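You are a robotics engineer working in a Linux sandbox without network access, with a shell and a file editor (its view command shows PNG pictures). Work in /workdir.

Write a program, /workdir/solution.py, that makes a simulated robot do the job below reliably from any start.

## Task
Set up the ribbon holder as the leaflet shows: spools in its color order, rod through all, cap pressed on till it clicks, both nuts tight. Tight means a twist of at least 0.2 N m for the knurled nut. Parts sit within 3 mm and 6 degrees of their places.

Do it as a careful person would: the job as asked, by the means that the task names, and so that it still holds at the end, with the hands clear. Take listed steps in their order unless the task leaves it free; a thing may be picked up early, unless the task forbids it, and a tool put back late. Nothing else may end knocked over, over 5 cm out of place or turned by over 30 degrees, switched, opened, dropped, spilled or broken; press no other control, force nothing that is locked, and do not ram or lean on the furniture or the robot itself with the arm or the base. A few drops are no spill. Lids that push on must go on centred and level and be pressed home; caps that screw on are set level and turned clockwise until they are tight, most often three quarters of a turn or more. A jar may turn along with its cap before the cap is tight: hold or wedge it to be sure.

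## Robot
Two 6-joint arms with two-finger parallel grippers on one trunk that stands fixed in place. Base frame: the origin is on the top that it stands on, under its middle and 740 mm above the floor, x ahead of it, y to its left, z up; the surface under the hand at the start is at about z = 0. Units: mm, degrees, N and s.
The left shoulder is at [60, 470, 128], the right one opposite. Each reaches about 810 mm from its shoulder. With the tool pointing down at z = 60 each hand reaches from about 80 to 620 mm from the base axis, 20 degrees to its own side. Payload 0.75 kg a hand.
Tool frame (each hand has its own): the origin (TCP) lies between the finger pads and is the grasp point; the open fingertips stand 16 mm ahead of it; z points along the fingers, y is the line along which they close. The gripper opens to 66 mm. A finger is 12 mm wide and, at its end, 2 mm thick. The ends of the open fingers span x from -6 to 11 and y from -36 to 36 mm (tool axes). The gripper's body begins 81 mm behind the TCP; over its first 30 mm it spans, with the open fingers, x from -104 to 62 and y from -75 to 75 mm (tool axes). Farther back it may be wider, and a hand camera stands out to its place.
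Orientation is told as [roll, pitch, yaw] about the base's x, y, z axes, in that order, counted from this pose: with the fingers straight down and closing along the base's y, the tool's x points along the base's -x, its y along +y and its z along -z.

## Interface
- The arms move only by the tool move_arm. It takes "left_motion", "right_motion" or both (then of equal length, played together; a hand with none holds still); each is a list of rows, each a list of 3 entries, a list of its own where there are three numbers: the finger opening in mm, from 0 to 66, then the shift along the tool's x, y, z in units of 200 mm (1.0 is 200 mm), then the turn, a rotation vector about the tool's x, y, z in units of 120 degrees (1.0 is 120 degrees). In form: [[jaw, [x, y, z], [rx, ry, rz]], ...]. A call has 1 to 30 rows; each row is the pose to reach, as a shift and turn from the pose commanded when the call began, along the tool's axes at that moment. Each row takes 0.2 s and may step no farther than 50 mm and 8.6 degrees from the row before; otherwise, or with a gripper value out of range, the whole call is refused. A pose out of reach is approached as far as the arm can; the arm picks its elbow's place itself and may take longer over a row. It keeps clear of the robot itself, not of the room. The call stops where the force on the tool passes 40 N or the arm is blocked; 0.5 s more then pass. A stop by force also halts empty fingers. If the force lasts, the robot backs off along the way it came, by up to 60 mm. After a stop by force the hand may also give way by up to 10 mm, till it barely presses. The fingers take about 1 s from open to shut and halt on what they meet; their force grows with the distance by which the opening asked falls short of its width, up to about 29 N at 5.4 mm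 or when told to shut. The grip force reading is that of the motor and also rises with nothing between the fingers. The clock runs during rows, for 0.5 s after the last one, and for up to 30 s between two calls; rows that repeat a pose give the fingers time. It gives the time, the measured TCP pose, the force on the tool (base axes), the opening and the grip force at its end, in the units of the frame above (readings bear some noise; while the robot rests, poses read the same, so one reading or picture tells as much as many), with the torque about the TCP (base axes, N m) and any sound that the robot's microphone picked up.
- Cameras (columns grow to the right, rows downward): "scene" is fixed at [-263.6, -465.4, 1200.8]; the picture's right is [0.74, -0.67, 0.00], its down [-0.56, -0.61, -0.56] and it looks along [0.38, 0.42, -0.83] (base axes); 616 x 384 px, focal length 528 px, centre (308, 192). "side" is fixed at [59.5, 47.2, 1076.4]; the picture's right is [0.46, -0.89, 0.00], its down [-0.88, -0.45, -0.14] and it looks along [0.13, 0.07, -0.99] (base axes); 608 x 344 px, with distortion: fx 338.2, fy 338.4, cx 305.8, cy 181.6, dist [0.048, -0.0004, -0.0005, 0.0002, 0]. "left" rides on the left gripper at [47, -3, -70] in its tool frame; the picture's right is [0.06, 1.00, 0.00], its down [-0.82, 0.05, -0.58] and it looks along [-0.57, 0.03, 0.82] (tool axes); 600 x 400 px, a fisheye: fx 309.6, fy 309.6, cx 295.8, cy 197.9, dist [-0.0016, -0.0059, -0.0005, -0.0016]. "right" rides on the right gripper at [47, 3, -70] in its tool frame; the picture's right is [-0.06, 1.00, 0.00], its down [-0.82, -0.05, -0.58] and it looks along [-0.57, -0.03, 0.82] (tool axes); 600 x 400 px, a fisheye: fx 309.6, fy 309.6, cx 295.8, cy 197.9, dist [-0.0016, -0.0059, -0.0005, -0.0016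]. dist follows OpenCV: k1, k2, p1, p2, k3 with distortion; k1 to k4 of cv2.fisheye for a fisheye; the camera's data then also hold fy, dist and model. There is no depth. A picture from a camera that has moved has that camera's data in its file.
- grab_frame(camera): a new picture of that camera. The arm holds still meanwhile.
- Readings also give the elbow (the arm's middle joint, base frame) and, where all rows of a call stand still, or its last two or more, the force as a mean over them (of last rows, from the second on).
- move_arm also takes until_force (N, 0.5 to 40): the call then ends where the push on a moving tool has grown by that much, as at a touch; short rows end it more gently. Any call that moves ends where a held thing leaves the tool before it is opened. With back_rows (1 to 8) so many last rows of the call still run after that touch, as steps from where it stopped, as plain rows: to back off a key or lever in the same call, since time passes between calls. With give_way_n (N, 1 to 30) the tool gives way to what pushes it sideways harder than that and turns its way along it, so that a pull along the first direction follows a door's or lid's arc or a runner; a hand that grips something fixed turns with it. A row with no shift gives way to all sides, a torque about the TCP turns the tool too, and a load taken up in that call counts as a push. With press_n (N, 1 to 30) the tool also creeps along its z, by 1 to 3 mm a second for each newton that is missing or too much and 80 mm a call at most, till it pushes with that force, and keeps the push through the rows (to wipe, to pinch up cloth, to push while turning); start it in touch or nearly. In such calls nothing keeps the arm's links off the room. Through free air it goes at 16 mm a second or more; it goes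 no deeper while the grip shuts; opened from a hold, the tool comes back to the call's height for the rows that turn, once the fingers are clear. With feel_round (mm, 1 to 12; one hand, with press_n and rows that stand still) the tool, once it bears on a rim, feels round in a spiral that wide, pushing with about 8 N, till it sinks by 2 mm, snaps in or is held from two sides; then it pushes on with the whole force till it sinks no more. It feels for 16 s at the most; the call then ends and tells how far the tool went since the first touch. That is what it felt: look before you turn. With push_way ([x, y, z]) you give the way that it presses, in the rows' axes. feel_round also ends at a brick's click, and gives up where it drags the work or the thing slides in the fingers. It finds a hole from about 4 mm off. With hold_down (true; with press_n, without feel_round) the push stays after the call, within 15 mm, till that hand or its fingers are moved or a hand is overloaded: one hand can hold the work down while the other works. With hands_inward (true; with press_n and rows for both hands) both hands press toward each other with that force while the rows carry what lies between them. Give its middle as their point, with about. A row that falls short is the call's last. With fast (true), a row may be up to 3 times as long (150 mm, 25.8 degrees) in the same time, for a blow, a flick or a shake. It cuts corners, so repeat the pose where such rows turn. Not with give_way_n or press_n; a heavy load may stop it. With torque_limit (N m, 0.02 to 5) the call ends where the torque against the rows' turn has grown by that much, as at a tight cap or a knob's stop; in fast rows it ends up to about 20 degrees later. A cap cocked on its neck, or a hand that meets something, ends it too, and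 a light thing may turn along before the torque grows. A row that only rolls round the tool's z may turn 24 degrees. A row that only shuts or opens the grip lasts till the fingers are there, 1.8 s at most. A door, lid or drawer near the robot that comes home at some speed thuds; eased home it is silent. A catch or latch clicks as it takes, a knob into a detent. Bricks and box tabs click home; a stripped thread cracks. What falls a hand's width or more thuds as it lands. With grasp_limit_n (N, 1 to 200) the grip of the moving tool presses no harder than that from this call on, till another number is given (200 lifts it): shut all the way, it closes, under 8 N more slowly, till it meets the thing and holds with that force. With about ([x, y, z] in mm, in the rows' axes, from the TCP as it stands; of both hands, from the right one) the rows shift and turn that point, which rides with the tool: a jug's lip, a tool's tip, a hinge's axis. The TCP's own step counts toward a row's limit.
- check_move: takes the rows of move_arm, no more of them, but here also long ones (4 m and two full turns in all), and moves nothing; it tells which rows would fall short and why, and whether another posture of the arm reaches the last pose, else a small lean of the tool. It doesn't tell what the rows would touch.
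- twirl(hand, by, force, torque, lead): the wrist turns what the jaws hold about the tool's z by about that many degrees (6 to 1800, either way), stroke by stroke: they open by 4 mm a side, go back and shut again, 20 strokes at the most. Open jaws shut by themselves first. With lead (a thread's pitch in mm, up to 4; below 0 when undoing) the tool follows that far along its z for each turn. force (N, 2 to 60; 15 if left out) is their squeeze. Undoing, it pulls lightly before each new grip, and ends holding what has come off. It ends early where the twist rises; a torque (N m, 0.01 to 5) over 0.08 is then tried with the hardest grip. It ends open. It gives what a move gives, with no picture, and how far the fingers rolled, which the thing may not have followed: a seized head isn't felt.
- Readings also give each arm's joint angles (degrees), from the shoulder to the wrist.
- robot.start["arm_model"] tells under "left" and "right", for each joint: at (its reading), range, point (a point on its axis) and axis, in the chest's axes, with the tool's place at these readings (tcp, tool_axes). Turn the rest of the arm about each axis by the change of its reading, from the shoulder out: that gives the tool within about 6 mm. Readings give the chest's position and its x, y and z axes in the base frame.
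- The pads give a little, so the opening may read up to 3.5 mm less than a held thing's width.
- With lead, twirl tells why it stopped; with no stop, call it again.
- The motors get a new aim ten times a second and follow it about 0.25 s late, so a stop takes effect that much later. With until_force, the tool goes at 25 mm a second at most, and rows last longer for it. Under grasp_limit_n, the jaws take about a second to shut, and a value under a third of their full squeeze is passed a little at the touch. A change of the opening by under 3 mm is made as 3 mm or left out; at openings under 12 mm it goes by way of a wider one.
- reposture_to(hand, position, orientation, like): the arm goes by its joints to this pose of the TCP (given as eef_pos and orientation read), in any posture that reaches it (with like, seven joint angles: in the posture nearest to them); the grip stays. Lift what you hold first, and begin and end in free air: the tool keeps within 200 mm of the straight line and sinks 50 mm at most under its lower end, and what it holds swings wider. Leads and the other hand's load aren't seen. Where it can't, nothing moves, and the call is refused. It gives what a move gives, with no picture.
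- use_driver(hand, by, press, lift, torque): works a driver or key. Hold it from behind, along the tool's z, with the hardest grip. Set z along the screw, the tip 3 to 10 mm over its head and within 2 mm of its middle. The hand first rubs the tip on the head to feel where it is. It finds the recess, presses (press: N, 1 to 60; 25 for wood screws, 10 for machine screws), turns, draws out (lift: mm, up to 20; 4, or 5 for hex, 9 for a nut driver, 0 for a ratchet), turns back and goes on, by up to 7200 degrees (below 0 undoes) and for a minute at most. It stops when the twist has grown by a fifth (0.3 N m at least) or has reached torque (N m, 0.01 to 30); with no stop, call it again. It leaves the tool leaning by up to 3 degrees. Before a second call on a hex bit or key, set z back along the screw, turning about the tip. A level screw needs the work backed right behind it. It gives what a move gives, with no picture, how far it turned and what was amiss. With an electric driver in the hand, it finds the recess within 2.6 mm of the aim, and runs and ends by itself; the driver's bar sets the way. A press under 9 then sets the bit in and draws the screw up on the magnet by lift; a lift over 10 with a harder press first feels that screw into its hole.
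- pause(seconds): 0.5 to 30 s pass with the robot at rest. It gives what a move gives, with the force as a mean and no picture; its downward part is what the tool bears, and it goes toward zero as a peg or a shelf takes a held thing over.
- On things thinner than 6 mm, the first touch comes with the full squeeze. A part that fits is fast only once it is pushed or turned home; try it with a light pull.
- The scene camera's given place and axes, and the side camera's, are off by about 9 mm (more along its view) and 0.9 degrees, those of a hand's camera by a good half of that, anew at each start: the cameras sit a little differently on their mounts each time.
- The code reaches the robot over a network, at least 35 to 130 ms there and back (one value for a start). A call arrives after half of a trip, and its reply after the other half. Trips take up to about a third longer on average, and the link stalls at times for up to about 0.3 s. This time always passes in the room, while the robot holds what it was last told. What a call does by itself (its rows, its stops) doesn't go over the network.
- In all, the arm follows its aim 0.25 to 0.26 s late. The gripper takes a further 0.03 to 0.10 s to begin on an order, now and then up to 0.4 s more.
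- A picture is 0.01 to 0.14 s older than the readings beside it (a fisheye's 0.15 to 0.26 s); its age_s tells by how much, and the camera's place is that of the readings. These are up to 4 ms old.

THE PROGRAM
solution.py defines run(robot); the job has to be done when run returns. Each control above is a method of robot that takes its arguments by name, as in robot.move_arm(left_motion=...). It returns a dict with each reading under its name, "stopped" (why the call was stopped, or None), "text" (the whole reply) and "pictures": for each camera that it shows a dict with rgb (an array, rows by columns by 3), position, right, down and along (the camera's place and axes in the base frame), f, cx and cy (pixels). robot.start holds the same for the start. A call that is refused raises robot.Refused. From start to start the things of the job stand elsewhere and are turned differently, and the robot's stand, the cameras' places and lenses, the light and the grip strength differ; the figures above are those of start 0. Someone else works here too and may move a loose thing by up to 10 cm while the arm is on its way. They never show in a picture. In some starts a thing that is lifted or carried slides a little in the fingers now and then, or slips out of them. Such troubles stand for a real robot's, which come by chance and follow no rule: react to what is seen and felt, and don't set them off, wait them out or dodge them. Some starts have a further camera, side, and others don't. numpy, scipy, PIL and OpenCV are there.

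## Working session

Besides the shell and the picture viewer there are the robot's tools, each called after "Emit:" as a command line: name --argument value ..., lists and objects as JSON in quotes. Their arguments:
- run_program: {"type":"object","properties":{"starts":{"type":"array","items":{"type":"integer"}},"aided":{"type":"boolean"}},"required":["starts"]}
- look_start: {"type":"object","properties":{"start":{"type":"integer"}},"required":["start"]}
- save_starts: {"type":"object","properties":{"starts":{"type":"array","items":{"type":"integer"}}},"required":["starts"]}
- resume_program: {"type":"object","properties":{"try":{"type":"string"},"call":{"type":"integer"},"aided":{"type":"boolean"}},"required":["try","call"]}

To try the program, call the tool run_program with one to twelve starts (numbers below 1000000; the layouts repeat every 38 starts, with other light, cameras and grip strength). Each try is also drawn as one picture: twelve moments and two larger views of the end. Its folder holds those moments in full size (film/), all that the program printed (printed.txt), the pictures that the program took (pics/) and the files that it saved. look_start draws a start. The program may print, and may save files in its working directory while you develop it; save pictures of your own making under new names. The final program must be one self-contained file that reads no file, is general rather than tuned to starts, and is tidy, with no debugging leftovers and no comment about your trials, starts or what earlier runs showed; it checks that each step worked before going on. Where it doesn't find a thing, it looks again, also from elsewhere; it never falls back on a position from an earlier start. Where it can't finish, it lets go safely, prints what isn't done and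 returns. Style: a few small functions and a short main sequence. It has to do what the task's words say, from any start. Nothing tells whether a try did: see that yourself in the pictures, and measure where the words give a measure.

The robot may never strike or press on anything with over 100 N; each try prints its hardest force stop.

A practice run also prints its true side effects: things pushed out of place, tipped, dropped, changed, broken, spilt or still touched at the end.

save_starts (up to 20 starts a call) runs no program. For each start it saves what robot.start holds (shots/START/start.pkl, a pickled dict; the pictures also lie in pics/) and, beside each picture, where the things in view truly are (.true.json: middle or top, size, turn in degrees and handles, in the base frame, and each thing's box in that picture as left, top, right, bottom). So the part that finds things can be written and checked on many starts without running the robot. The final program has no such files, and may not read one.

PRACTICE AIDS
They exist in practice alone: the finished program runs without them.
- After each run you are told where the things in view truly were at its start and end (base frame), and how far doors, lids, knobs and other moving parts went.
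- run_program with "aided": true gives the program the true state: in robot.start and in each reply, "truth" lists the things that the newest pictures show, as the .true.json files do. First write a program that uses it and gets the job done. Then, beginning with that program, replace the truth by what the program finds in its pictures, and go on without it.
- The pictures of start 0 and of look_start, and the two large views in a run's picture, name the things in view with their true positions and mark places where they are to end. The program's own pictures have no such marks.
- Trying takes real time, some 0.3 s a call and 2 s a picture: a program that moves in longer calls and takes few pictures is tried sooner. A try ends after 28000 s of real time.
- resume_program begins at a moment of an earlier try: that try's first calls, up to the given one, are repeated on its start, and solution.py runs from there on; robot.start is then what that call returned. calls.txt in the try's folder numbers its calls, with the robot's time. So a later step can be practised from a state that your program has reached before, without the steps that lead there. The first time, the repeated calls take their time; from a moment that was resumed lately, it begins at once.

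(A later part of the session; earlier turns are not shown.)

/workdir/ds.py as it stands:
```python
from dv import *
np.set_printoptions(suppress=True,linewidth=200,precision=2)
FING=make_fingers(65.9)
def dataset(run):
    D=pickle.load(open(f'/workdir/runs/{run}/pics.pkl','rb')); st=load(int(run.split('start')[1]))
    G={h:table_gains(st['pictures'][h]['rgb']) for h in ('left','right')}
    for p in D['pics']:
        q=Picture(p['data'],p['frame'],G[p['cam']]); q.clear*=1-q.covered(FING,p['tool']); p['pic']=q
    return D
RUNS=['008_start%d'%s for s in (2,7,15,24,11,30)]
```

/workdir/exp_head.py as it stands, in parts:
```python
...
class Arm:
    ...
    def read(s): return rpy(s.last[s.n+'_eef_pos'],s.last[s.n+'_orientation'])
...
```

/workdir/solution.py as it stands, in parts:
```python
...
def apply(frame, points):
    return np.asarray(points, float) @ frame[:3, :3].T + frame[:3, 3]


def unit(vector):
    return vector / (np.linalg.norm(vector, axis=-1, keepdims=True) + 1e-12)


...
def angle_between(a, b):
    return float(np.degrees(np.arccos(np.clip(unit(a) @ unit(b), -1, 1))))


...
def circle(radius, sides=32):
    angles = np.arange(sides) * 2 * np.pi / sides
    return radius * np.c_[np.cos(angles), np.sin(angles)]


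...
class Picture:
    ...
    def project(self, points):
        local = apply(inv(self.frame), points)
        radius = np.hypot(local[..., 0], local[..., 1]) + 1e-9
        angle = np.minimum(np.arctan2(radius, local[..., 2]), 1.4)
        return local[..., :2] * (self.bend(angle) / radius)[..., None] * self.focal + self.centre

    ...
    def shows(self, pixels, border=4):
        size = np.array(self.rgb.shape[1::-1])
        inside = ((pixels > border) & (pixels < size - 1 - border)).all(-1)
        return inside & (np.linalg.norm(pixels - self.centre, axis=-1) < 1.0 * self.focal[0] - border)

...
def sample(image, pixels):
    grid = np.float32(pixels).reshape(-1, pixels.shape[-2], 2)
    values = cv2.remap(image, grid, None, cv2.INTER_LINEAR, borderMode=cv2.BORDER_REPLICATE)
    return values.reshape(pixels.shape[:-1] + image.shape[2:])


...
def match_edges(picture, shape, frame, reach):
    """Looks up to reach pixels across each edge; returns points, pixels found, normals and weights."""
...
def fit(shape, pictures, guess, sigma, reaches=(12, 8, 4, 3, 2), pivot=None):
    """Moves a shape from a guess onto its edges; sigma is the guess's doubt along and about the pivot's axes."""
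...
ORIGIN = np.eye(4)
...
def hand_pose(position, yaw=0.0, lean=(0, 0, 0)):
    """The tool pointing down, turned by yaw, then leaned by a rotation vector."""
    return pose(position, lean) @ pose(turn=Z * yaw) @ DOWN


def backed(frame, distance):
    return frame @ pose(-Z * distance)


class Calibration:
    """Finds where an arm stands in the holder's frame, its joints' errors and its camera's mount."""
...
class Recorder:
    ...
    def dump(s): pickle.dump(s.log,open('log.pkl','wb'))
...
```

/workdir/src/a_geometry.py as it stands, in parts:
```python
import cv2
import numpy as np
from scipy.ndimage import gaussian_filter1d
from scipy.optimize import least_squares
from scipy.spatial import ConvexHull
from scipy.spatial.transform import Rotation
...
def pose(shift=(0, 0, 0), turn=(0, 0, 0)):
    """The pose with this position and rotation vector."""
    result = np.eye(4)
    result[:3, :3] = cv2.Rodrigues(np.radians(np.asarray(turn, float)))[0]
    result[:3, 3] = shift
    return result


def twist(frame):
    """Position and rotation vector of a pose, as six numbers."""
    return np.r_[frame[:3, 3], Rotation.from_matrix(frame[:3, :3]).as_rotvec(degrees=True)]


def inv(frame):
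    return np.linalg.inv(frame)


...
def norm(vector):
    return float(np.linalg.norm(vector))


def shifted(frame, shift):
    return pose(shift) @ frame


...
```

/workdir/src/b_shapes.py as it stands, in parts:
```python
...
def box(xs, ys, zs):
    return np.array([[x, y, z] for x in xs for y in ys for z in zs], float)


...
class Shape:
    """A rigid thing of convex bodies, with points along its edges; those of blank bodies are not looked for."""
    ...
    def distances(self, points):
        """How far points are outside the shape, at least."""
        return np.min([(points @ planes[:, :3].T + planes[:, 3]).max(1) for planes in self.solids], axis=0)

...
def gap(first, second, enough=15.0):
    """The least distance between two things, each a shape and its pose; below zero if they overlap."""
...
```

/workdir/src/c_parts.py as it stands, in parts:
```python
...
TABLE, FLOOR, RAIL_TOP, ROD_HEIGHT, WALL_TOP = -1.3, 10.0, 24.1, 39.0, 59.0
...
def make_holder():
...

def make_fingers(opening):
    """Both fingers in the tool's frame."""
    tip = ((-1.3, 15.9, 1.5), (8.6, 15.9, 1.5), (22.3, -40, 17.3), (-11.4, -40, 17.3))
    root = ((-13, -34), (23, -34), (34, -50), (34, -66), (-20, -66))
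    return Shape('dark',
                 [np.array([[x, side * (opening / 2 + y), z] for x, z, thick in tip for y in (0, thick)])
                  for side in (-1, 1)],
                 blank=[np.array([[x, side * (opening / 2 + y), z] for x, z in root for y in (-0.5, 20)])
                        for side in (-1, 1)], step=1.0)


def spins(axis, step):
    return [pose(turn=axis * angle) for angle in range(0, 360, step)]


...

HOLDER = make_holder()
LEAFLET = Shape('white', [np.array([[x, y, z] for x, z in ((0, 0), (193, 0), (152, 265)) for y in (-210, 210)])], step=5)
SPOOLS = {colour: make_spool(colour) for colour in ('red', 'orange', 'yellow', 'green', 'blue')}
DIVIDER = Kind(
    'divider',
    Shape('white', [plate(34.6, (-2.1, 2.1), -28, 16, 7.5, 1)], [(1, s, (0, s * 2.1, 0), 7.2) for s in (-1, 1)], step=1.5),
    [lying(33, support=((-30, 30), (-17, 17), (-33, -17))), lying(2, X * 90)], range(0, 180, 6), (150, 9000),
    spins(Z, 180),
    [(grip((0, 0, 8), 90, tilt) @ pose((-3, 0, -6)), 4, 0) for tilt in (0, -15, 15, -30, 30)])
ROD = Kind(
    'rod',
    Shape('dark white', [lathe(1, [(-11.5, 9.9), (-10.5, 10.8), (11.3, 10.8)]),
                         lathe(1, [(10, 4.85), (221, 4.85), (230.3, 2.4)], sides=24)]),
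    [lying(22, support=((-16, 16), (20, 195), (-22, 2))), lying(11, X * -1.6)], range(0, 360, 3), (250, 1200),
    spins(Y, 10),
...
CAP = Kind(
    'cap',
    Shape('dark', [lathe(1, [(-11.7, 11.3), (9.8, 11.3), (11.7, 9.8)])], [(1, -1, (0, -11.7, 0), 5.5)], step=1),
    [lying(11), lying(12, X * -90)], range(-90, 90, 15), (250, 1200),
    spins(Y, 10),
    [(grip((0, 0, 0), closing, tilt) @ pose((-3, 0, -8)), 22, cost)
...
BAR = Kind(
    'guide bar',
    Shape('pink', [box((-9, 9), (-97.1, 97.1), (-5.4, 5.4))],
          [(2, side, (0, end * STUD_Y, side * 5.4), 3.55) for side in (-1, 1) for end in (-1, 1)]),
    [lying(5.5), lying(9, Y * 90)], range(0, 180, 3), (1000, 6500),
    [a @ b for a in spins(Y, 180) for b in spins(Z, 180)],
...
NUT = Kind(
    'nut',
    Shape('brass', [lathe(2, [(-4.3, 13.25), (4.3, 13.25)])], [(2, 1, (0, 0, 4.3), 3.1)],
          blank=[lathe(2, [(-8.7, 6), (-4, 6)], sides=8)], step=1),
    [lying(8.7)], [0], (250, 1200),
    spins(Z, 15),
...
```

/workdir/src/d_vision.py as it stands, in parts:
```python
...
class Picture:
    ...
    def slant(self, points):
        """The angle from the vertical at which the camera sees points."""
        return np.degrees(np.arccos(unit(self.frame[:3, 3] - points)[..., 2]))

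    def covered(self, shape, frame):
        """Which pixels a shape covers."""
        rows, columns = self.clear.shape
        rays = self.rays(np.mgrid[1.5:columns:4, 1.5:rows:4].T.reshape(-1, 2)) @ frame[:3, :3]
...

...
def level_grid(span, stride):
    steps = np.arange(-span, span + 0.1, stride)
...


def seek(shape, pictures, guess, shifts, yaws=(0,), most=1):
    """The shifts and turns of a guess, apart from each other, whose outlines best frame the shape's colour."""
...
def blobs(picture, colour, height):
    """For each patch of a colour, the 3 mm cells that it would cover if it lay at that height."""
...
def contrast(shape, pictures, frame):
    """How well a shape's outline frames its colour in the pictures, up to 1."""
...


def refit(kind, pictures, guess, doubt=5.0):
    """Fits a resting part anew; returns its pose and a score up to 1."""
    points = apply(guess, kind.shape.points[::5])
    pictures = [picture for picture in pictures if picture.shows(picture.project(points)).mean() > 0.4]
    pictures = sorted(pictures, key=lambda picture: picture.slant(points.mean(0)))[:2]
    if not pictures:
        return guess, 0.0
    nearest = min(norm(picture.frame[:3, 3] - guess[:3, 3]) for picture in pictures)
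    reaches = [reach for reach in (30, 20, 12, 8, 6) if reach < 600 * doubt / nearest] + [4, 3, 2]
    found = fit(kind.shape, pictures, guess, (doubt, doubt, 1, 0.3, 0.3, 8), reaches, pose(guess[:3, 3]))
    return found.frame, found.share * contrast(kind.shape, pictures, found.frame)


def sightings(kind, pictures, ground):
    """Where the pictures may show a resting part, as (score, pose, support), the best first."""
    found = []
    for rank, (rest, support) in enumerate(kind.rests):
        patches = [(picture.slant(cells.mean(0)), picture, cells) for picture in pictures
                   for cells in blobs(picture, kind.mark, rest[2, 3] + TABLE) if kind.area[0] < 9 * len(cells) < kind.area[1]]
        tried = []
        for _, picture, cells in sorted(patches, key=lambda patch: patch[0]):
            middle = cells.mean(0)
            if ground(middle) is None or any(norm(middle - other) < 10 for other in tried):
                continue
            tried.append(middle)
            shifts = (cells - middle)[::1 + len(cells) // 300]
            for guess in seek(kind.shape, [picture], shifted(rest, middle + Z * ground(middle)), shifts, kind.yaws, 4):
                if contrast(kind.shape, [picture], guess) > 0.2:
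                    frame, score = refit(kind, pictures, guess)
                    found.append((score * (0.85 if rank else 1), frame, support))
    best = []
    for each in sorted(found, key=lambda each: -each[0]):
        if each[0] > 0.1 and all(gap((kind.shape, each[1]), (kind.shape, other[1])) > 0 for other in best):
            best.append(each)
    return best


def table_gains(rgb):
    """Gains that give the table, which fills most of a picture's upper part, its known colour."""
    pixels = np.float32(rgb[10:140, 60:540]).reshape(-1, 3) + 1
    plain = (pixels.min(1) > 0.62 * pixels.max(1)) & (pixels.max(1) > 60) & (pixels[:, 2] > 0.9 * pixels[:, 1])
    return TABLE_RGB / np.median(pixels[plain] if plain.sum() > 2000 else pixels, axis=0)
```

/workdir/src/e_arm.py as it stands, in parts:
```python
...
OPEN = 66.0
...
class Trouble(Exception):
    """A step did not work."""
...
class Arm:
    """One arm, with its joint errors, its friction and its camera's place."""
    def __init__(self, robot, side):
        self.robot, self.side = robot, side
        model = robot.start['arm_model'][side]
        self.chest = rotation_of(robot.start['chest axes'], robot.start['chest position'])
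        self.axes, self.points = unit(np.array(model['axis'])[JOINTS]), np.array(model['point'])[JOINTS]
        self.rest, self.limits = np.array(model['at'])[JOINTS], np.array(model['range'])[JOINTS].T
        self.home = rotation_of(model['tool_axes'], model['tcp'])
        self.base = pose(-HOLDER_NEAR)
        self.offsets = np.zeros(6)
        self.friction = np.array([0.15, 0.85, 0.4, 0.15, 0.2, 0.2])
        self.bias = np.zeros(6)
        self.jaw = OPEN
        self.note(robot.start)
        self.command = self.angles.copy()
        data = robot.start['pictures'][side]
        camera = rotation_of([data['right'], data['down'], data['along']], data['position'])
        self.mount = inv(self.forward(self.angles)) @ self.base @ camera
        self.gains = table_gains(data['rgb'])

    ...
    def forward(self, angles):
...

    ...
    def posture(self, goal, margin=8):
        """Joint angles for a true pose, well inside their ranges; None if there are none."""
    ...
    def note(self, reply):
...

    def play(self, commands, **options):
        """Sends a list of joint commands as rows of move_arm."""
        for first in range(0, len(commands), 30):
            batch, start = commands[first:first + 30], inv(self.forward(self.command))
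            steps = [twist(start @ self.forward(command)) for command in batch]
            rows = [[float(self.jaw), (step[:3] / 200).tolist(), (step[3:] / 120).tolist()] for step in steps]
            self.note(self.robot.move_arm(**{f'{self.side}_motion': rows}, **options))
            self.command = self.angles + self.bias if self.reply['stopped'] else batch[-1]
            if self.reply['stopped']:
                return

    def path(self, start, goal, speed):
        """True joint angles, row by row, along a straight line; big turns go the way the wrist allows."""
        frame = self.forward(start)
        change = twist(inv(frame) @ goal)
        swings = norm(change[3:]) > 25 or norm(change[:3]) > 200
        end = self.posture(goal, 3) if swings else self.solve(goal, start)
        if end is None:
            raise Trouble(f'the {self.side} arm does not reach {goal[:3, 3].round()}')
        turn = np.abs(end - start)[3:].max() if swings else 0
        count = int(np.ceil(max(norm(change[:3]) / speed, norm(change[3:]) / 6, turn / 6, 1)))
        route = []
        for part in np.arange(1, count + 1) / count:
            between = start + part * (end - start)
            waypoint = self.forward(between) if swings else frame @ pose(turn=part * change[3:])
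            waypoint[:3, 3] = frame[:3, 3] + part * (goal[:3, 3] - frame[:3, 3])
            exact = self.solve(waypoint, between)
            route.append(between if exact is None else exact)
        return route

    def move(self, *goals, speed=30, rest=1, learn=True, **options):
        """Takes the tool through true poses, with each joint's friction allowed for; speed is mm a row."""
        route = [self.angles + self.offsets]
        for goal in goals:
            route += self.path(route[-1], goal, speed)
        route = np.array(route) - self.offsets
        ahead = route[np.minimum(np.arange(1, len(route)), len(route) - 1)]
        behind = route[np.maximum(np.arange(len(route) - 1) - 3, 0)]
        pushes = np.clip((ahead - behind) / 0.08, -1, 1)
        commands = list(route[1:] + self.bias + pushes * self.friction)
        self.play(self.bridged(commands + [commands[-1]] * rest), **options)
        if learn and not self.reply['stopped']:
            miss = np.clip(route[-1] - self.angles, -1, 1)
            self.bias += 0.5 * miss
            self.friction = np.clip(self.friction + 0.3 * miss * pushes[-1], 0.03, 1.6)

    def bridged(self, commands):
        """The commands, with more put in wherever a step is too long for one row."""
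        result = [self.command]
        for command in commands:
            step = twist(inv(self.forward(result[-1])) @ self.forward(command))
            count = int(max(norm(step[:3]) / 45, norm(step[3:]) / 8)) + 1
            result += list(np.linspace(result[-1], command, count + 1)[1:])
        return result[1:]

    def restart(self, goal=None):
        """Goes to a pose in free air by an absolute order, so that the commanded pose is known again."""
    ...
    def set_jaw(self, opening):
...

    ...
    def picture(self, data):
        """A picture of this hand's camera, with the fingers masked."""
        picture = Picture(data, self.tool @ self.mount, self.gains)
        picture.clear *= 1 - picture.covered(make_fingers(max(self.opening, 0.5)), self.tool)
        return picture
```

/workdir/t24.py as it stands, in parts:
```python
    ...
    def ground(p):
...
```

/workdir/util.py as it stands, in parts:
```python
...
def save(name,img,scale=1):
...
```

```bash
cd /workdir && python - <<'EOF'
s=open('src/a_geometry.py').read()
s=s.replace("import cv2\n","from functools import lru_cache\n\nimport cv2\n").replace("from scipy.optimize import least_squares\n","")
open('src/a_geometry.py','w').write(s)

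s=open('src/c_parts.py').read()
a=s.index('def make_fingers'); b=s.index('def spins')
s=s[:a]+'''def finger_pair(opening, outline):
    """Two bodies; the outline lists corners of a finger's inner face as (x, z, thickness)."""
    return [np.array([[x, side * (opening / 2 + y), z] for x, z, thick in outline for y in (0, thick)])
            for side in (-1, 1)]


@lru_cache
def make_hand(opening):
    """The gripper in the tool's frame: fingertips, finger roots, rail, camera, motor and wrist."""
    tips = finger_pair(opening, ((-1.3, 15.9, 1.5), (8.6, 15.9, 1.5), (22.3, -40, 17.3), (-11.4, -40, 17.3)))
    roots = finger_pair(opening - 1, ((-13, -34, 20), (23, -34, 20), (34, -50, 22), (34, -68, 25), (-25, -68, 25)))
    body = [box((-18, 18), (-76, 76), (-95, -68)), box((18, 64), (-14, 14), (-88, -72)),
            box((-114, -30), (-33, 33), (-132, -84)), box((-40, 40), (-40, 40), (-220, -92))]
    return Shape('dark', tips, blank=roots + body, step=1.0)


'''+s[b:]
open('src/c_parts.py','w').write(s)

s=open('src/d_vision.py').read()
a=s.index('def sightings'); b=s.index('def table_gains')
s=s[:a]+'''def sightings(kind, rest, pictures, ground):
    """Where the pictures may show a part that rests in this way, as (score, pose)."""
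    patches = [(picture.slant(cells.mean(0)), picture, cells) for picture in pictures
               for cells in blobs(picture, kind.mark, rest[2, 3]) if kind.area[0] < 9 * len(cells) < kind.area[1]]
    tried = []
    for _, picture, cells in sorted(patches, key=lambda patch: patch[0]):
        middle = cells.mean(0)
        if ground(middle) is None or sum(norm(middle - other) < 10 for other in tried) > 1:
            continue
        tried.append(middle)
        shifts = (cells - middle)[::1 + len(cells) // 300]
        for guess in seek(kind.shape, [picture], shifted(rest, middle + Z * ground(middle)), shifts, kind.yaws, 4):
            if contrast(kind.shape, [picture], guess) > 0.2:
                yield refit(kind, pictures, guess)


'''+s[b:]
s=s.replace("        return guess, 0.0\n","        return 0.0, guess\n").replace("    return found.frame, found.share * contrast(kind.shape, pictures, found.frame)","    return found.share * contrast(kind.shape, pictures, found.frame), found.frame").replace("returns its pose and a score up to 1.","returns a score up to 1 and its pose.")
open('src/d_vision.py','w').write(s)
EOF
cat > t28.py <<'EOF'
from ds import *
D=dataset(RUNS[0])
p=[p for p in D['pics'] if p['tag']=='survey'][0]
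q=p['pic']; print(twist(inv(p['tool'])@q.frame))
import time; t0=time.time(); H=make_hand(66); print(time.time()-t0,len(H.skin)); t0=time.time()
c=q.covered(H,p['tool']); print(time.time()-t0)
im=np.uint8(np.clip(q.rgb*170,0,255)); im[...,0]=np.where(c>.5,im[...,0]//2+120,im[...,0])
save('v/a.png',im)
EOF
python t28.py
```

```text
Traceback (most recent call last):
  File "/workdir/t28.py", line 1, in <module>
    from ds import *
  File "/workdir/ds.py", line 3, in <module>
    FING=make_fingers(65.9)
         ^^^^^^^^^^^^
NameError: name 'make_fingers' is not defined
```

View /workdir/v/a.png

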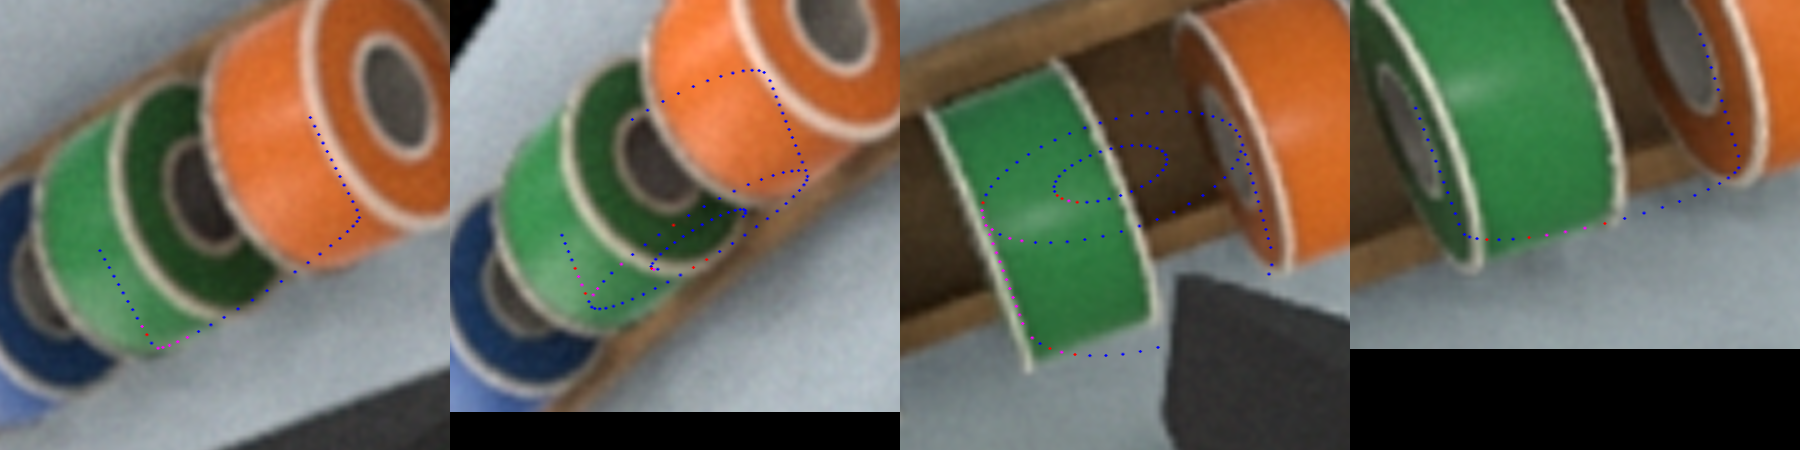

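```bash
cd /workdir && python - <<'EOF'
s=open('src/c_parts.py').read()
a=s.index('@lru_cache'); b=s.index('def spins')
s=s[:a]+'''@lru_cache
def make_fingers(opening):
    """Both fingers in the tool's frame."""
    tips = finger_pair(opening, ((-1.3, 15.9, 1.5), (8.6, 15.9, 1.5), (22.3, -40, 17.3), (-11.4, -40, 17.3)))
    roots = finger_pair(opening - 1, ((-13, -34, 20), (23, -34, 20), (34, -50, 20), (34, -66, 20), (-20, -66, 20)))
    return Shape('dark', tips, blank=roots, step=1.0)


'''+s[b:]
s=s.replace('''HOLDER = make_holder()
''','''HOLDER = make_holder()
HAND = Shape('dark', [box((-18, 18), (-76, 76), (-95, -68)), box((18, 64), (-14, 14), (-88, -64)),
                      box((-114, -30), (-33, 33), (-132, -84)), box((-40, 40), (-40, 40), (-220, -92))], step=50)
''')
open('src/c_parts.py','w').write(s)

s=open('src/e_arm.py').read()
s=s.replace('''        self.jaw = OPEN
''','''        self.jaw, self.thing, self.held = OPEN, None, None
''')
s=s.replace('''    def move(self, *goals, speed=30, rest=1, learn=True, **options):
        """Takes the tool through true poses, with each joint's friction allowed for; speed is mm a row."""
        route = [self.angles + self.offsets]
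        for goal in goals:
            route += self.path(route[-1], goal, speed)
        route = np.array(route) - self.offsets
''','''    def route(self, goals, speed=30):
        """Joint readings, row by row, from here through true poses."""
        route = [self.angles + self.offsets]
        for goal in goals:
            route += self.path(route[-1], goal, speed)
        return np.array(route) - self.offsets

    def accepts(self, route):
        """Whether the robot would follow a route without coming too near itself."""
        rows = self.rows(route[np.linspace(0, len(route) - 1, 31).round().astype(int)[1:]] + self.bias)
        return 'every row is in reach' in self.robot.check_move(**rows)['text']

    def move(self, *goals, speed=30, rest=1, learn=True, **options):
        """Takes the tool through true poses, with each joint's friction allowed for; speed is mm a row."""
        route = self.route(goals, speed)
''')
a=s.index('    def play('); b=s.index('    def path(')
s=s[:a]+'''    def rows(self, commands):
        start = inv(self.forward(self.command))
        steps = [twist(start @ self.forward(command)) for command in commands]
        return {f'{self.side}_motion': [[self.jaw, (step[:3] / 200).tolist(), (step[3:] / 120).tolist()] for step in steps]}

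    def play(self, commands, **options):
        """Sends a list of joint commands as rows of move_arm."""
        for first in range(0, len(commands), 30):
            batch = commands[first:first + 30]
            self.note(self.robot.move_arm(**self.rows(batch), **options))
            self.command = self.angles + self.bias if self.reply['stopped'] else batch[-1]
            if self.reply['stopped']:
                log('STOPPED', self.side, self.reply['stopped'])
                return

'''+s[b:]
s=s.replace('''    def bridged(self''','''    def reach(self, goal, within=0.7, speed=10):
        """Moves to a pose in free air and corrects what is left."""
        for _ in range(5):
            self.move(goal, speed=speed)
            miss = twist(inv(goal) @ self.tool)
            if self.reply['stopped'] or norm(miss[:3] * [1, 1, 0.5]) < within and norm(miss[3:]) < 0.4 * within:
                break
        log('  reach', _ + 1, miss)

    def bridged(self''')
s=s.replace("make_fingers(max(self.opening, 0.5))","make_fingers(max(round(self.opening), 1))")
open('src/e_arm.py','w').write(s)
EOF
cat > src/g_cell.py <<'EOF'


# ---------------------------------------------------------------- what is where

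# where the hands wait and look from, in the robot's frame: x, y, yaw and the lean back towards the robot
PARK = {'left': (295, 400, 0, 0), 'right': (285, -300, 0, 0)}
LOOKOUTS = {'left': ((195, 360, 110, 0), (130, 190, 0, 15), (225, 220, 0, 0), (345, 150, 0, 0), (455, 310, 0, -8),
                     (475, 480, 0, 0), (345, 440, 0, 0), (235, 410, 0, 0)),
            'right': ((130, -140, 0, 10), (215, -130, 0, 0), (345, -90, 0, 0), (420, -190, 0, -8), (345, -300, 0, 0),
                      (225, -270, 0, 10))}
LOOK_HEIGHT = 240.0
WORK_AREA = np.array([[-30, -460], [680, 690]])


class Thing:
    def __init__(self, kind, frame, support=None):
        self.kind, self.frame, self.support = kind, frame, support and (support, frame)

    @property
    def body(self):
        return self.kind.shape, self.frame


def raised(frame, height):
    return shifted(frame, Z * max(0.0, height - frame[2, 3]))


class Cell:
    """The arms and all that is known of the table, in the holder's frame."""

    def __init__(self, robot):
        self.arms = self.left, self.right = Arm(robot, 'left'), Arm(robot, 'right')
        self.fixed, self.loose, self.seated, self.views = [(HOLDER, ORIGIN)], [], [], []
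        self.leaflet = None

    def obstacles(self, without=None):
        return self.fixed + [thing.body for thing in self.loose + self.seated if thing is not without]

    def ground(self, point):
        """The height of what a part would lie on there; None outside the work area."""
        place = apply(inv(self.left.base), point)[:2]
        if ((place > WORK_AREA[0]) & (place < WORK_AREA[1])).all():
            return FLOOR if HOLDER.distances(np.array([[point[0], point[1], FLOOR / 2]]))[0] < 0 else TABLE
        return None

    def room(self, bodies, without=None):
        """The least distance of bodies from the table and from all other things."""
        least = min(apply(frame, shape.corners)[:, 2].min() - TABLE for shape, frame in bodies)
        return min(least, *(gap(body, other) for body in bodies for other in self.obstacles(without)))

    def station(self, arm, x, y, yaw, lean):
        return hand_pose(apply(arm.base, (x, y, LOOK_HEIGHT)), yaw, Y * lean)

    def way(self, arm, goal):
        """Poses that lead up, across and down to a goal, clear of all things and of the robot; None if none do."""
        middle = self.station(arm, *PARK[arm.side])
        ways = [[raised(arm.tool, height), raised(goal, height), goal] for height in (0, 90, 120, 160, 210)]
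        for goals in ways + [[raised(arm.tool, 160), middle, raised(goal, 160), goal]]:
            try:
                route = arm.route(goals, 15)
            except Trouble:
                continue
            tools = [arm.forward(angles + arm.offsets) for angles in route]
            bodies = [(make_fingers(arm.jaw if arm.thing is None else round(arm.opening)), ORIGIN), (HAND, ORIGIN)]
            bodies += [(arm.thing.kind.shape, arm.held)] if arm.thing else []
            rooms = np.array([self.room([(shape, tool @ frame) for shape, frame in bodies], arm.thing) for tool in tools])
            steps = np.arange(len(tools))
            wanted = np.minimum(np.minimum(rooms[0] - 1 + steps, rooms[-1] - 1 + steps[::-1]), 12)
            if (rooms >= wanted).all() and arm.accepts(route):
                return goals
        return None

    def travel(self, arm, goal):
        for other in self.arms:
            park = self.station(other, *PARK[other.side])
            if other is not arm and norm(other.tool[:3, 3] - park[:3, 3]) > 30 and not other.busy:
                self.follow(other, park)
        self.follow(arm, goal)

    def follow(self, arm, goal):
        goals = self.way(arm, goal)
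        if goals is None:
            raise Trouble(f'there is no way for the {arm.side} arm to {goal[:3, 3].round()}')
        arm.move(*goals)
        miss = twist(inv(goal) @ arm.tool)
        log('  travel', arm.side, goal[:3, 3].round(), 'via', goals[1][2, 3].round(), len(goals), 'miss', miss)
        if arm.reply['stopped'] or norm(miss[:3]) > 12 or norm(miss[3:]) > 3:
            arm.restart()
            raise Trouble(f'the {arm.side} arm was held up on its way')

    def look(self, arm):
        picture = arm.look()
        self.mask(picture)
        return picture

    def mask(self, picture):
        picture.hiding = [(HOLDER, ORIGIN)]
        if self.leaflet is not None:
            picture.clear *= 1 - picture.covered(LEAFLET, self.leaflet)

    def survey(self, shift=(0, 0)):
        """Pictures of the whole work area from above."""
        self.views = []
        for arm in self.arms:
            for x, y, yaw, lean in LOOKOUTS[arm.side]:
                try:
                    self.travel(arm, self.station(arm, x + shift[0], y + shift[1], yaw, lean))
                    self.views.append(self.look(arm))
                except Trouble as trouble:
                    log('LOOKOUT', trouble)
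                    continue

    def find(self, kind, pictures, count=1):
        """Adds up to so many parts of a kind from the pictures to the loose things; returns how many."""
        found = []
        for rank, (rest, support) in enumerate(kind.rests):
            found += [(score * (0.85 if rank else 1), Thing(kind, frame, support))
                      for score, frame in sightings(kind, rest, pictures, self.ground) if score > 0.15]
            best = []
            for score, thing in sorted(found, key=lambda each: -each[0]):
                others = self.loose + self.seated + [other for _, other in best]
                if len(best) < count and all(gap(thing.body, other.body) > -1.5 for other in others):
                    best.append((score, thing))
            if sum(score > 0.3 for score, _ in best) == count:
                break
        log('find', kind.name, [(round(score, 2), twist(thing.frame).round().tolist()) for score, thing in best])
        self.loose += [thing for _, thing in best]
        self.fixed += [thing.support for _, thing in best if thing.support]
        return len(best)

    def find_leaflet(self):
        guess = self.left.base @ pose((495, 80, TABLE))
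        shifts = np.array([[x, y, 0] for x in range(-60, 61, 5) for y in range(-260, 261, 10)])
        pictures = [picture for picture in self.views if picture.frame[0, 3] > guess[0, 3] - 230]
        found = fit(LEAFLET, pictures, seek(LEAFLET, pictures, guess, shifts, range(-12, 13, 3))[0],
                    (10, 15, 1, 0.3, 1, 3), (12, 8, 4, 3))
        log('leaflet', twist(found.frame), found.share, found.count)
        return found.frame if found.share > 0.35 and found.count > 100 else None


def read_order(leaflet, pictures):
    """The spools' colours from left to right in the leaflet's view from above; None if they can't be read."""
    slope = unit(np.array([152.0, 0, 265]))
    votes = np.zeros((5, len(SPOOLS)))
    for place in range(5):
        patch = np.array([slope * up - Y * (96 + 19 * place + aside) for up in range(52, 69, 2) for aside in (-3, 0, 3)])
        for picture in pictures:
            pixels = picture.project(apply(leaflet, patch))
            if picture.shows(pixels).all() and norm(picture.frame[:3, 3] - apply(leaflet, patch[0])) < 420:
                votes[place] += [sample(picture.mask(colour), pixels).mean() for colour in SPOOLS]
    order = [list(SPOOLS)[best] for best in votes.argmax(1)]
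    log('order', order, votes.max(1), votes.sum(1))
    sure = votes.max(1) > np.maximum(0.5, 0.65 * votes.sum(1))
    return order if len(set(order)) == 5 and sure.all() else None


def spot_holder(arm, picture):
    """Sets the arm's base roughly from a picture of the holder; returns whether it showed."""
    patches = [cells for cells in blobs(picture, 'holder', 25) if 9 * len(cells) > 5000]
    if patches:
        guess = pose(max(patches, key=len).mean(0))
        frame = seek(HOLDER, [picture], guess, level_grid(110, 5), range(-12, 13, 4))[0]
        found = fit(HOLDER, [picture], frame, (15, 15, 15, 4, 4, 4), (20, 12, 12, 8, 4, 4, 3, 2))
        log(arm.side, 'spot', found.share, found.count, twist(found.frame))
        if found.share > 0.5 and found.count > 60:
            arm.base = inv(pose(found.frame[:3, 3] * [1, 1, 0])) @ arm.base
            return True
    return False


def get_ready(cell):
    """Calibrates both arms, finds the parts and reads the leaflet; returns the colour order."""
    left, right = cell.arms
    right.restart(cell.station(right, *PARK['right']))
    for x, y in ((300, 230), (300, 110), (220, 250), (400, 200), (220, 80)):
        left.restart(cell.station(left, x, y, 0, 0))
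        if spot_holder(left, left.look()):
            break
    else:
        raise Trouble('the holder is nowhere to be seen')
    Calibration(left).run()
    left.move(cell.station(left, *PARK['left']))
    right.base = left.base
    Calibration(right).run()
    for shift in ((0, 0), (-25, 40), (20, -50)):
        cell.survey(shift)
        leaflet = cell.find_leaflet()
        order = leaflet is not None and read_order(leaflet, cell.views)
        if order:
            break
    else:
        raise Trouble('the leaflet could not be read')
    cell.leaflet = leaflet
    cell.fixed.append((LEAFLET, leaflet))
    for picture in cell.views:
        cell.mask(picture)
    for kind, count in ((BAR, 1), (NUT, 2), *((spool, 1) for spool in SPOOLS.values()), (ROD, 1), (CAP, 1), (DIVIDER, 4)):
        cell.find(kind, cell.views, count)
    return order
EOF
sed -i 's/self.jaw, self.thing, self.held = OPEN, None, None/self.jaw, self.thing, self.held, self.busy = OPEN, None, None, False/' src/e_arm.py
cat > src/h_handle.py <<'EOF'


# ---------------------------------------------------------------- picking and placing

STANDOFF = 45.0


def jaw_for(width):
    return min(OPEN, round(width + 12))


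def holds(cell, arm, thing, frame, grip):
    """The ways to have a thing in this grip at a pose, as (cost, the thing's pose), the cheapest first."""
    hold, width, _ = grip
    hand = (make_fingers(jaw_for(width)), HAND)
    frames = [frame @ symmetry for symmetry in thing.kind.symmetries]
    leans = [angle_between((each @ hold)[:3, 2], -Z) for each in frames]
    rated = []
    for index in np.argsort(leans):
        lean, tool = leans[index], frames[index] @ hold
        if lean > min([62] + [cost + 10 for cost, _ in rated]):
            break
        tools = tool, backed(tool, STANDOFF / 2), backed(tool, STANDOFF), shifted(tool, Z * STANDOFF)
        postures = [arm.posture(each) for each in tools[::3]]
        if all(angles is not None for angles in postures):
            room = min(cell.room([(shape, each) for shape in hand], thing) for each in tools)
            strain = max(0, 35 - postures[1][2]) + abs(postures[0][5]) / 20
            if room > 0.3:
                rated.append((lean + strain + 12 * max(0, 2.5 - room) + max(0, 8 - room), frames[index]))
    return sorted(rated, key=lambda each: each[0])


def plans(cell, thing, start, goal):
    """The ways in which one arm can take a thing from one pose to another: (cost, arm, grip, start, goal)."""
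    found = []
    for arm in cell.arms:
        for grip in thing.kind.grips:
            ends = holds(cell, arm, thing, goal, grip)
            starts = holds(cell, arm, thing, start, grip) if ends else []
            found += [(first + last + grip[2], arm, grip, begin, end) for first, begin in starts[:6] for last, end in ends[:1]]
    return sorted(found, key=lambda plan: plan[0])


def pick(cell, thing, options):
    """Takes a thing by the first plan that the robot accepts; returns the arm and the pose planned at the goal."""
    for cost, arm, (hold, width, _), start, goal in options:
        tool = start @ hold
        if arm.accepts(arm.route([raised(arm.tool, 160), raised(backed(tool, STANDOFF), 160), backed(tool, STANDOFF), tool])):
            break
        log('  refused', twist(tool))
    else:
        raise Trouble(f'no arm can take the {thing.kind.name}')
    log('pick', thing.kind.name, arm.side, 'cost', round(cost), twist(tool))
    cell.travel(arm, backed(tool, STANDOFF))
    score, thing.frame = refit(thing.kind, [cell.look(arm)], start)
    log('  seen', round(score, 2), twist(inv(start) @ thing.frame))
    if score < 0.2:
        cell.loose.remove(thing)
        raise Trouble(f'the {thing.kind.name} is not where it was')
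    tool = thing.frame @ hold
    arm.jaw = float(jaw_for(width))
    arm.reach(backed(tool, 22), 1.5)
    arm.reach(tool)
    arm.set_jaw(0)
    held = inv(arm.tool) @ thing.frame
    log('  closed', arm.opening, twist(held @ hold), arm.force)
    if not width - 4.5 < arm.opening < width + 2:
        raise Trouble(f'the {thing.kind.name} was missed')
    slip = twist(held @ hold)
    arm.thing, arm.held = thing, pose(slip[:3] * [1, 0, 1], slip[3:] * [0, 1, 0]) @ inv(hold)
    arm.move(shifted(arm.tool, Z * 30), speed=8)
    return arm, goal


def sight(cell, arm, doubt=(2, 0.5, 2, 1, 3, 1)):
    """Looks at the held thing and the holder; returns the holder's pose as the arm would have to take it."""
    picture, shape = cell.look(arm), arm.thing.kind.shape
    picture.hiding = []
    found = fit(shape, [picture], arm.tool @ arm.held, doubt, (12, 8, 4, 3, 2), arm.tool)
    change = twist(inv(arm.tool) @ found.frame @ inv(arm.held))
    arm.held = inv(arm.tool) @ found.frame
    picture.hiding = [(shape, found.frame)] + [thing.body for thing in cell.seated]
    holder = fit(HOLDER, [picture], ORIGIN, (1, 1, 1, 0.3, 0.3, 0.3), (4, 3, 2), pose(arm.tool[:3, 3]))
    log('  sight', round(found.share, 2), found.count, change, '| holder', round(holder.share, 2), holder.count,
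        twist(holder.frame @ pose(arm.tool[:3, 3])) - np.r_[arm.tool[:3, 3], 0, 0, 0])
    keep('sight', picture, [(shape, found.frame), (HOLDER, holder.frame)])
    return holder.frame


def let_go(cell, arm):
    thing, arm.thing = arm.thing, None
    thing.frame = arm.tool @ arm.held
    arm.set_jaw(jaw_for(arm.opening))
    arm.move(backed(arm.tool, STANDOFF), speed=10)
    arm.set_jaw(OPEN)
    return thing


def set_in(cell, arm, seat, depth):
    """Lowers the held thing into a seat that is so deep."""
    cell.travel(arm, shifted(seat, Z * (depth + 12)) @ inv(arm.held))
    seat = sight(cell, arm) @ seat
    tool = seat @ inv(arm.held)
    arm.reach(shifted(tool, Z * (depth + 4)), 0.5)
    arm.move(shifted(tool, Z * (depth - 5)), speed=3, learn=False)
    log('  entering', twist(arm.tool @ arm.held) - twist(seat), arm.force)
    arm.move(tool, speed=4, learn=False)
    log('  down', twist(arm.tool @ arm.held) - twist(seat), arm.force)
    thing = let_go(cell, arm)
    picture = cell.look(arm)
    found = fit(thing.kind.shape, [picture], seat, (3, 3, 3, 3, 3, 3))
    log('  check', round(found.share, 2), found.count, twist(inv(seat) @ found.frame))
    keep('check', picture, [(thing.kind.shape, found.frame)])
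    cell.loose.remove(thing)
    cell.seated.append(thing)
EOF
cat > rec.py <<'EOF'
import pickle, time, traceback
class Recorder:
    def __init__(s,robot): s._r=robot; s.start=robot.start; s.Refused=robot.Refused; s.n=0; s.last=robot.start; s.truth={}; _REC.append(s)
    def __getattr__(s,name):
        f=getattr(s._r,name)
        def call(**kw):
            r=f(**kw); s.n+=1
            if 'clock' in r: s.last=r
            if r.get('truth'): s.truth=r['truth']
            t=r.get('text','')
            for line in t.split('\n'):
                if 'sound' in line.lower() or 'heard' in line.lower(): log('  SOUND',line)
            if name=='check_move' and 'every row is in reach' not in t: log('  CHECK',t[:200].replace('\n',' '))
            return r
        return call
_LOG=[None]; _REC=[]; _KEPT=[0]; _T0=time.time()
def log(*a):
    if _LOG[0] is None: _LOG[0]=open('notes.txt','w',buffering=1); np.set_printoptions(suppress=True,linewidth=220,precision=1)
    print('%4d'%(_REC[0].n if _REC else 0),*a,file=_LOG[0])
def keep(tag,pic,items,s=2):
    im=cv2.resize(np.clip(pic.rgb*170,0,255).astype(np.uint8),None,fx=s,fy=s,interpolation=cv2.INTER_CUBIC)
    for sh,T in items:
        P,f,n,w=match_edges(pic,sh,T,2)
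        px=pic.project(apply(T,P)) if len(P) else []
        for a,b,ww in zip(px,f,w):
            ok=ww>.3 and np.linalg.norm(a-b)<1
            cv2.circle(im,tuple(np.round(((a+.5)*s-.5)*16).astype(int).tolist()),16,(255,0,255) if ok else (255,0,0) if ww>.3 else (0,0,255),-1,cv2.LINE_AA,4)
    name='k%04d_%s'%(_REC[0].n,tag)
    cv2.imwrite(name+'.jpg',im[...,::-1])
    pickle.dump(dict(data=pic.data,frame=pic.frame,rgb=np.float16(pic.rgb),clear=pic.clear>.5,frames=[T for _,T in items],truth=_REC[0].truth),open(name+'.pkl','wb'))
EOF
cat > exp6.py <<'EOF'
def run(robot):
    robot=Recorder(robot); cell=Cell(robot)
    try:
        order=get_ready(cell); log('time',time.time()-_T0)
        for y in (-57,-19,19,57):
            seat=pose((0,y,38))
            thing=min([t for t in cell.loose if t.kind is DIVIDER],key=lambda t:norm(t.frame[:3,3]))
            arm,goal=pick(cell,thing,plans(cell,thing,thing.frame,seat))
            set_in(cell,arm,goal,RAIL_TOP-FLOOR); log('time',time.time()-_T0)
        cell.travel(arm,cell.station(arm,*PARK['left']))
    except Exception: log(traceback.format_exc())
EOF
cat > mk.sh <<'EOF'
#!/bin/bash
cd /workdir; cat src/*.py rec.py $1 > solution.py; python -c "import solution"
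EOF
chmod +x mk.sh; ./mk.sh exp6.py
```

```text
(no output)
```

Emit:
run_program --starts '[0,30]'

```text
start 0: the program ran to its end; ended at 199 s after 147 calls; force stops 0; side effects: none; picture: runs/010_start0/film.png
truly, at the start (base frame, mm): spool divider middle [158.0, 368.0, 27.0], turned -61.0 degrees; spool divider middle [174.0, 338.0, 27.0], turned -61.0 degrees; spool divider middle [191.0, 308.0, 27.0], turned -61.0 degrees; spool divider middle [207.0, 279.0, 27.0], turned -61.0 degrees; small ribbon spool middle [168.0, -135.0, 33.0], turned -160.0 degrees; small ribbon spool middle [112.0, 20.0, 33.0], turned -160.0 degrees; small ribbon spool middle [187.0, -186.0, 33.0], turned -160.0 degrees; small ribbon spool middle [131.0, -31.0, 33.0], turned -160.0 degrees; small ribbon spool middle [149.0, -83.0, 33.0], turned -160.0 degrees; spool rod middle [355.0, -167.0, 22.0], turned -158.0 degrees; guide bar middle [436.0, 134.0, 6.0], turned -96.0 degrees; rod cap middle [309.0, 354.0, 11.0], turned -156.0 degrees; knurled nut middle [468.0, 377.0, 7.0], turned 56.0 degrees; knurled nut middle [303.0, 461.0, 7.0], turned 140.0 degrees; divider block middle [183.0, 323.0, 8.0], turned -61.0 degrees; spool cradle middle [148.0, -83.0, 7.0], turned -70.0 degrees
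truly, at the end (base frame, mm): spool divider middle [158.0, 369.0, 27.0], turned -61.0 degrees; spool divider middle [174.0, 339.0, 27.0], turned -61.0 degrees; spool divider middle [190.0, 309.0, 27.0], turned -61.0 degrees; spool divider middle [348.0, 53.0, 34.0], turned -90.0 degrees; small ribbon spool middle [168.0, -135.0, 33.0], turned -160.0 degrees; small ribbon spool middle [112.0, 20.0, 33.0], turned -160.0 degrees; small ribbon spool middle [187.0, -186.0, 33.0], turned -160.0 degrees; small ribbon spool middle [131.0, -31.0, 33.0], turned -160.0 degrees; small ribbon spool middle [149.0, -83.0, 33.0], turned -160.0 degrees; spool rod middle [355.0, -167.0, 22.0], turned -158.0 degrees; guide bar middle [436.0, 134.0, 6.0], turned -96.0 degrees; rod cap middle [309.0, 354.0, 11.0], turned -156.0 degrees; knurled nut middle [468.0, 377.0, 7.0], turned 56.0 degrees; knurled nut middle [303.0, 461.0, 7.0], turned 140.0 degrees; divider block middle [182.0, 324.0, 8.0], turned -61.0 degrees; globe middle [268.0, -490.0, 45.0], turned -90.0 degrees

start 30: the program ran to its end; ended at 227 s after 172 calls; force stops 0; side effects: none; picture: runs/010_start30/film.png
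truly, at the start (base frame, mm): spool divider middle [306.0, 406.0, 27.0], turned -109.0 degrees; spool divider middle [295.0, 373.0, 27.0], turned -109.0 degrees; spool divider middle [285.0, 341.0, 27.0], turned -109.0 degrees; spool divider middle [274.0, 309.0, 27.0], turned -109.0 degrees; small ribbon spool middle [221.0, -151.0, 33.0], turned -159.0 degrees; small ribbon spool middle [162.0, 4.0, 33.0], turned -159.0 degrees; small ribbon spool middle [240.0, -202.0, 33.0], turned -159.0 degrees; small ribbon spool middle [182.0, -48.0, 33.0], turned -159.0 degrees; small ribbon spool middle [201.0, -99.0, 33.0], turned -159.0 degrees; spool rod middle [465.0, -135.0, 22.0], turned -177.0 degrees; guide bar middle [350.0, -137.0, 6.0], turned 100.0 degrees; rod cap middle [293.0, 254.0, 11.0], turned 156.0 degrees; knurled nut middle [411.0, 145.0, 7.0], turned -95.0 degrees; knurled nut middle [230.0, 101.0, 7.0], turned -24.0 degrees; divider block middle [290.0, 357.0, 8.0], turned -109.0 degrees; spool cradle middle [200.0, -100.0, 7.0], turned -69.0 degrees
truly, at the end (base frame, mm): spool divider middle [349.0, 91.0, 34.0], turned -90.0 degrees; spool divider middle [295.0, 373.0, 27.0], turned -109.0 degrees; spool divider middle [348.0, 53.0, 34.0], turned -90.0 degrees; spool divider middle [274.0, 309.0, 27.0], turned -109.0 degrees; small ribbon spool middle [221.0, -151.0, 33.0], turned -159.0 degrees; small ribbon spool middle [162.0, 4.0, 33.0], turned -159.0 degrees; small ribbon spool middle [240.0, -202.0, 33.0], turned -159.0 degrees; small ribbon spool middle [182.0, -48.0, 33.0], turned -159.0 degrees; small ribbon spool middle [201.0, -99.0, 33.0], turned -159.0 degrees; spool rod middle [465.0, -135.0, 22.0], turned -177.0 degrees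; guide bar middle [350.0, -137.0, 6.0], turned 100.0 degrees; rod cap middle [293.0, 254.0, 11.0], turned 156.0 degrees; knurled nut middle [411.0, 145.0, 7.0], turned -95.0 degrees; knurled nut middle [230.0, 101.0, 7.0], turned -24.0 degrees; divider block middle [290.0, 357.0, 8.0], turned -109.0 degrees; globe middle [268.0, -490.0, 45.0], turned -90.0 degrees
```

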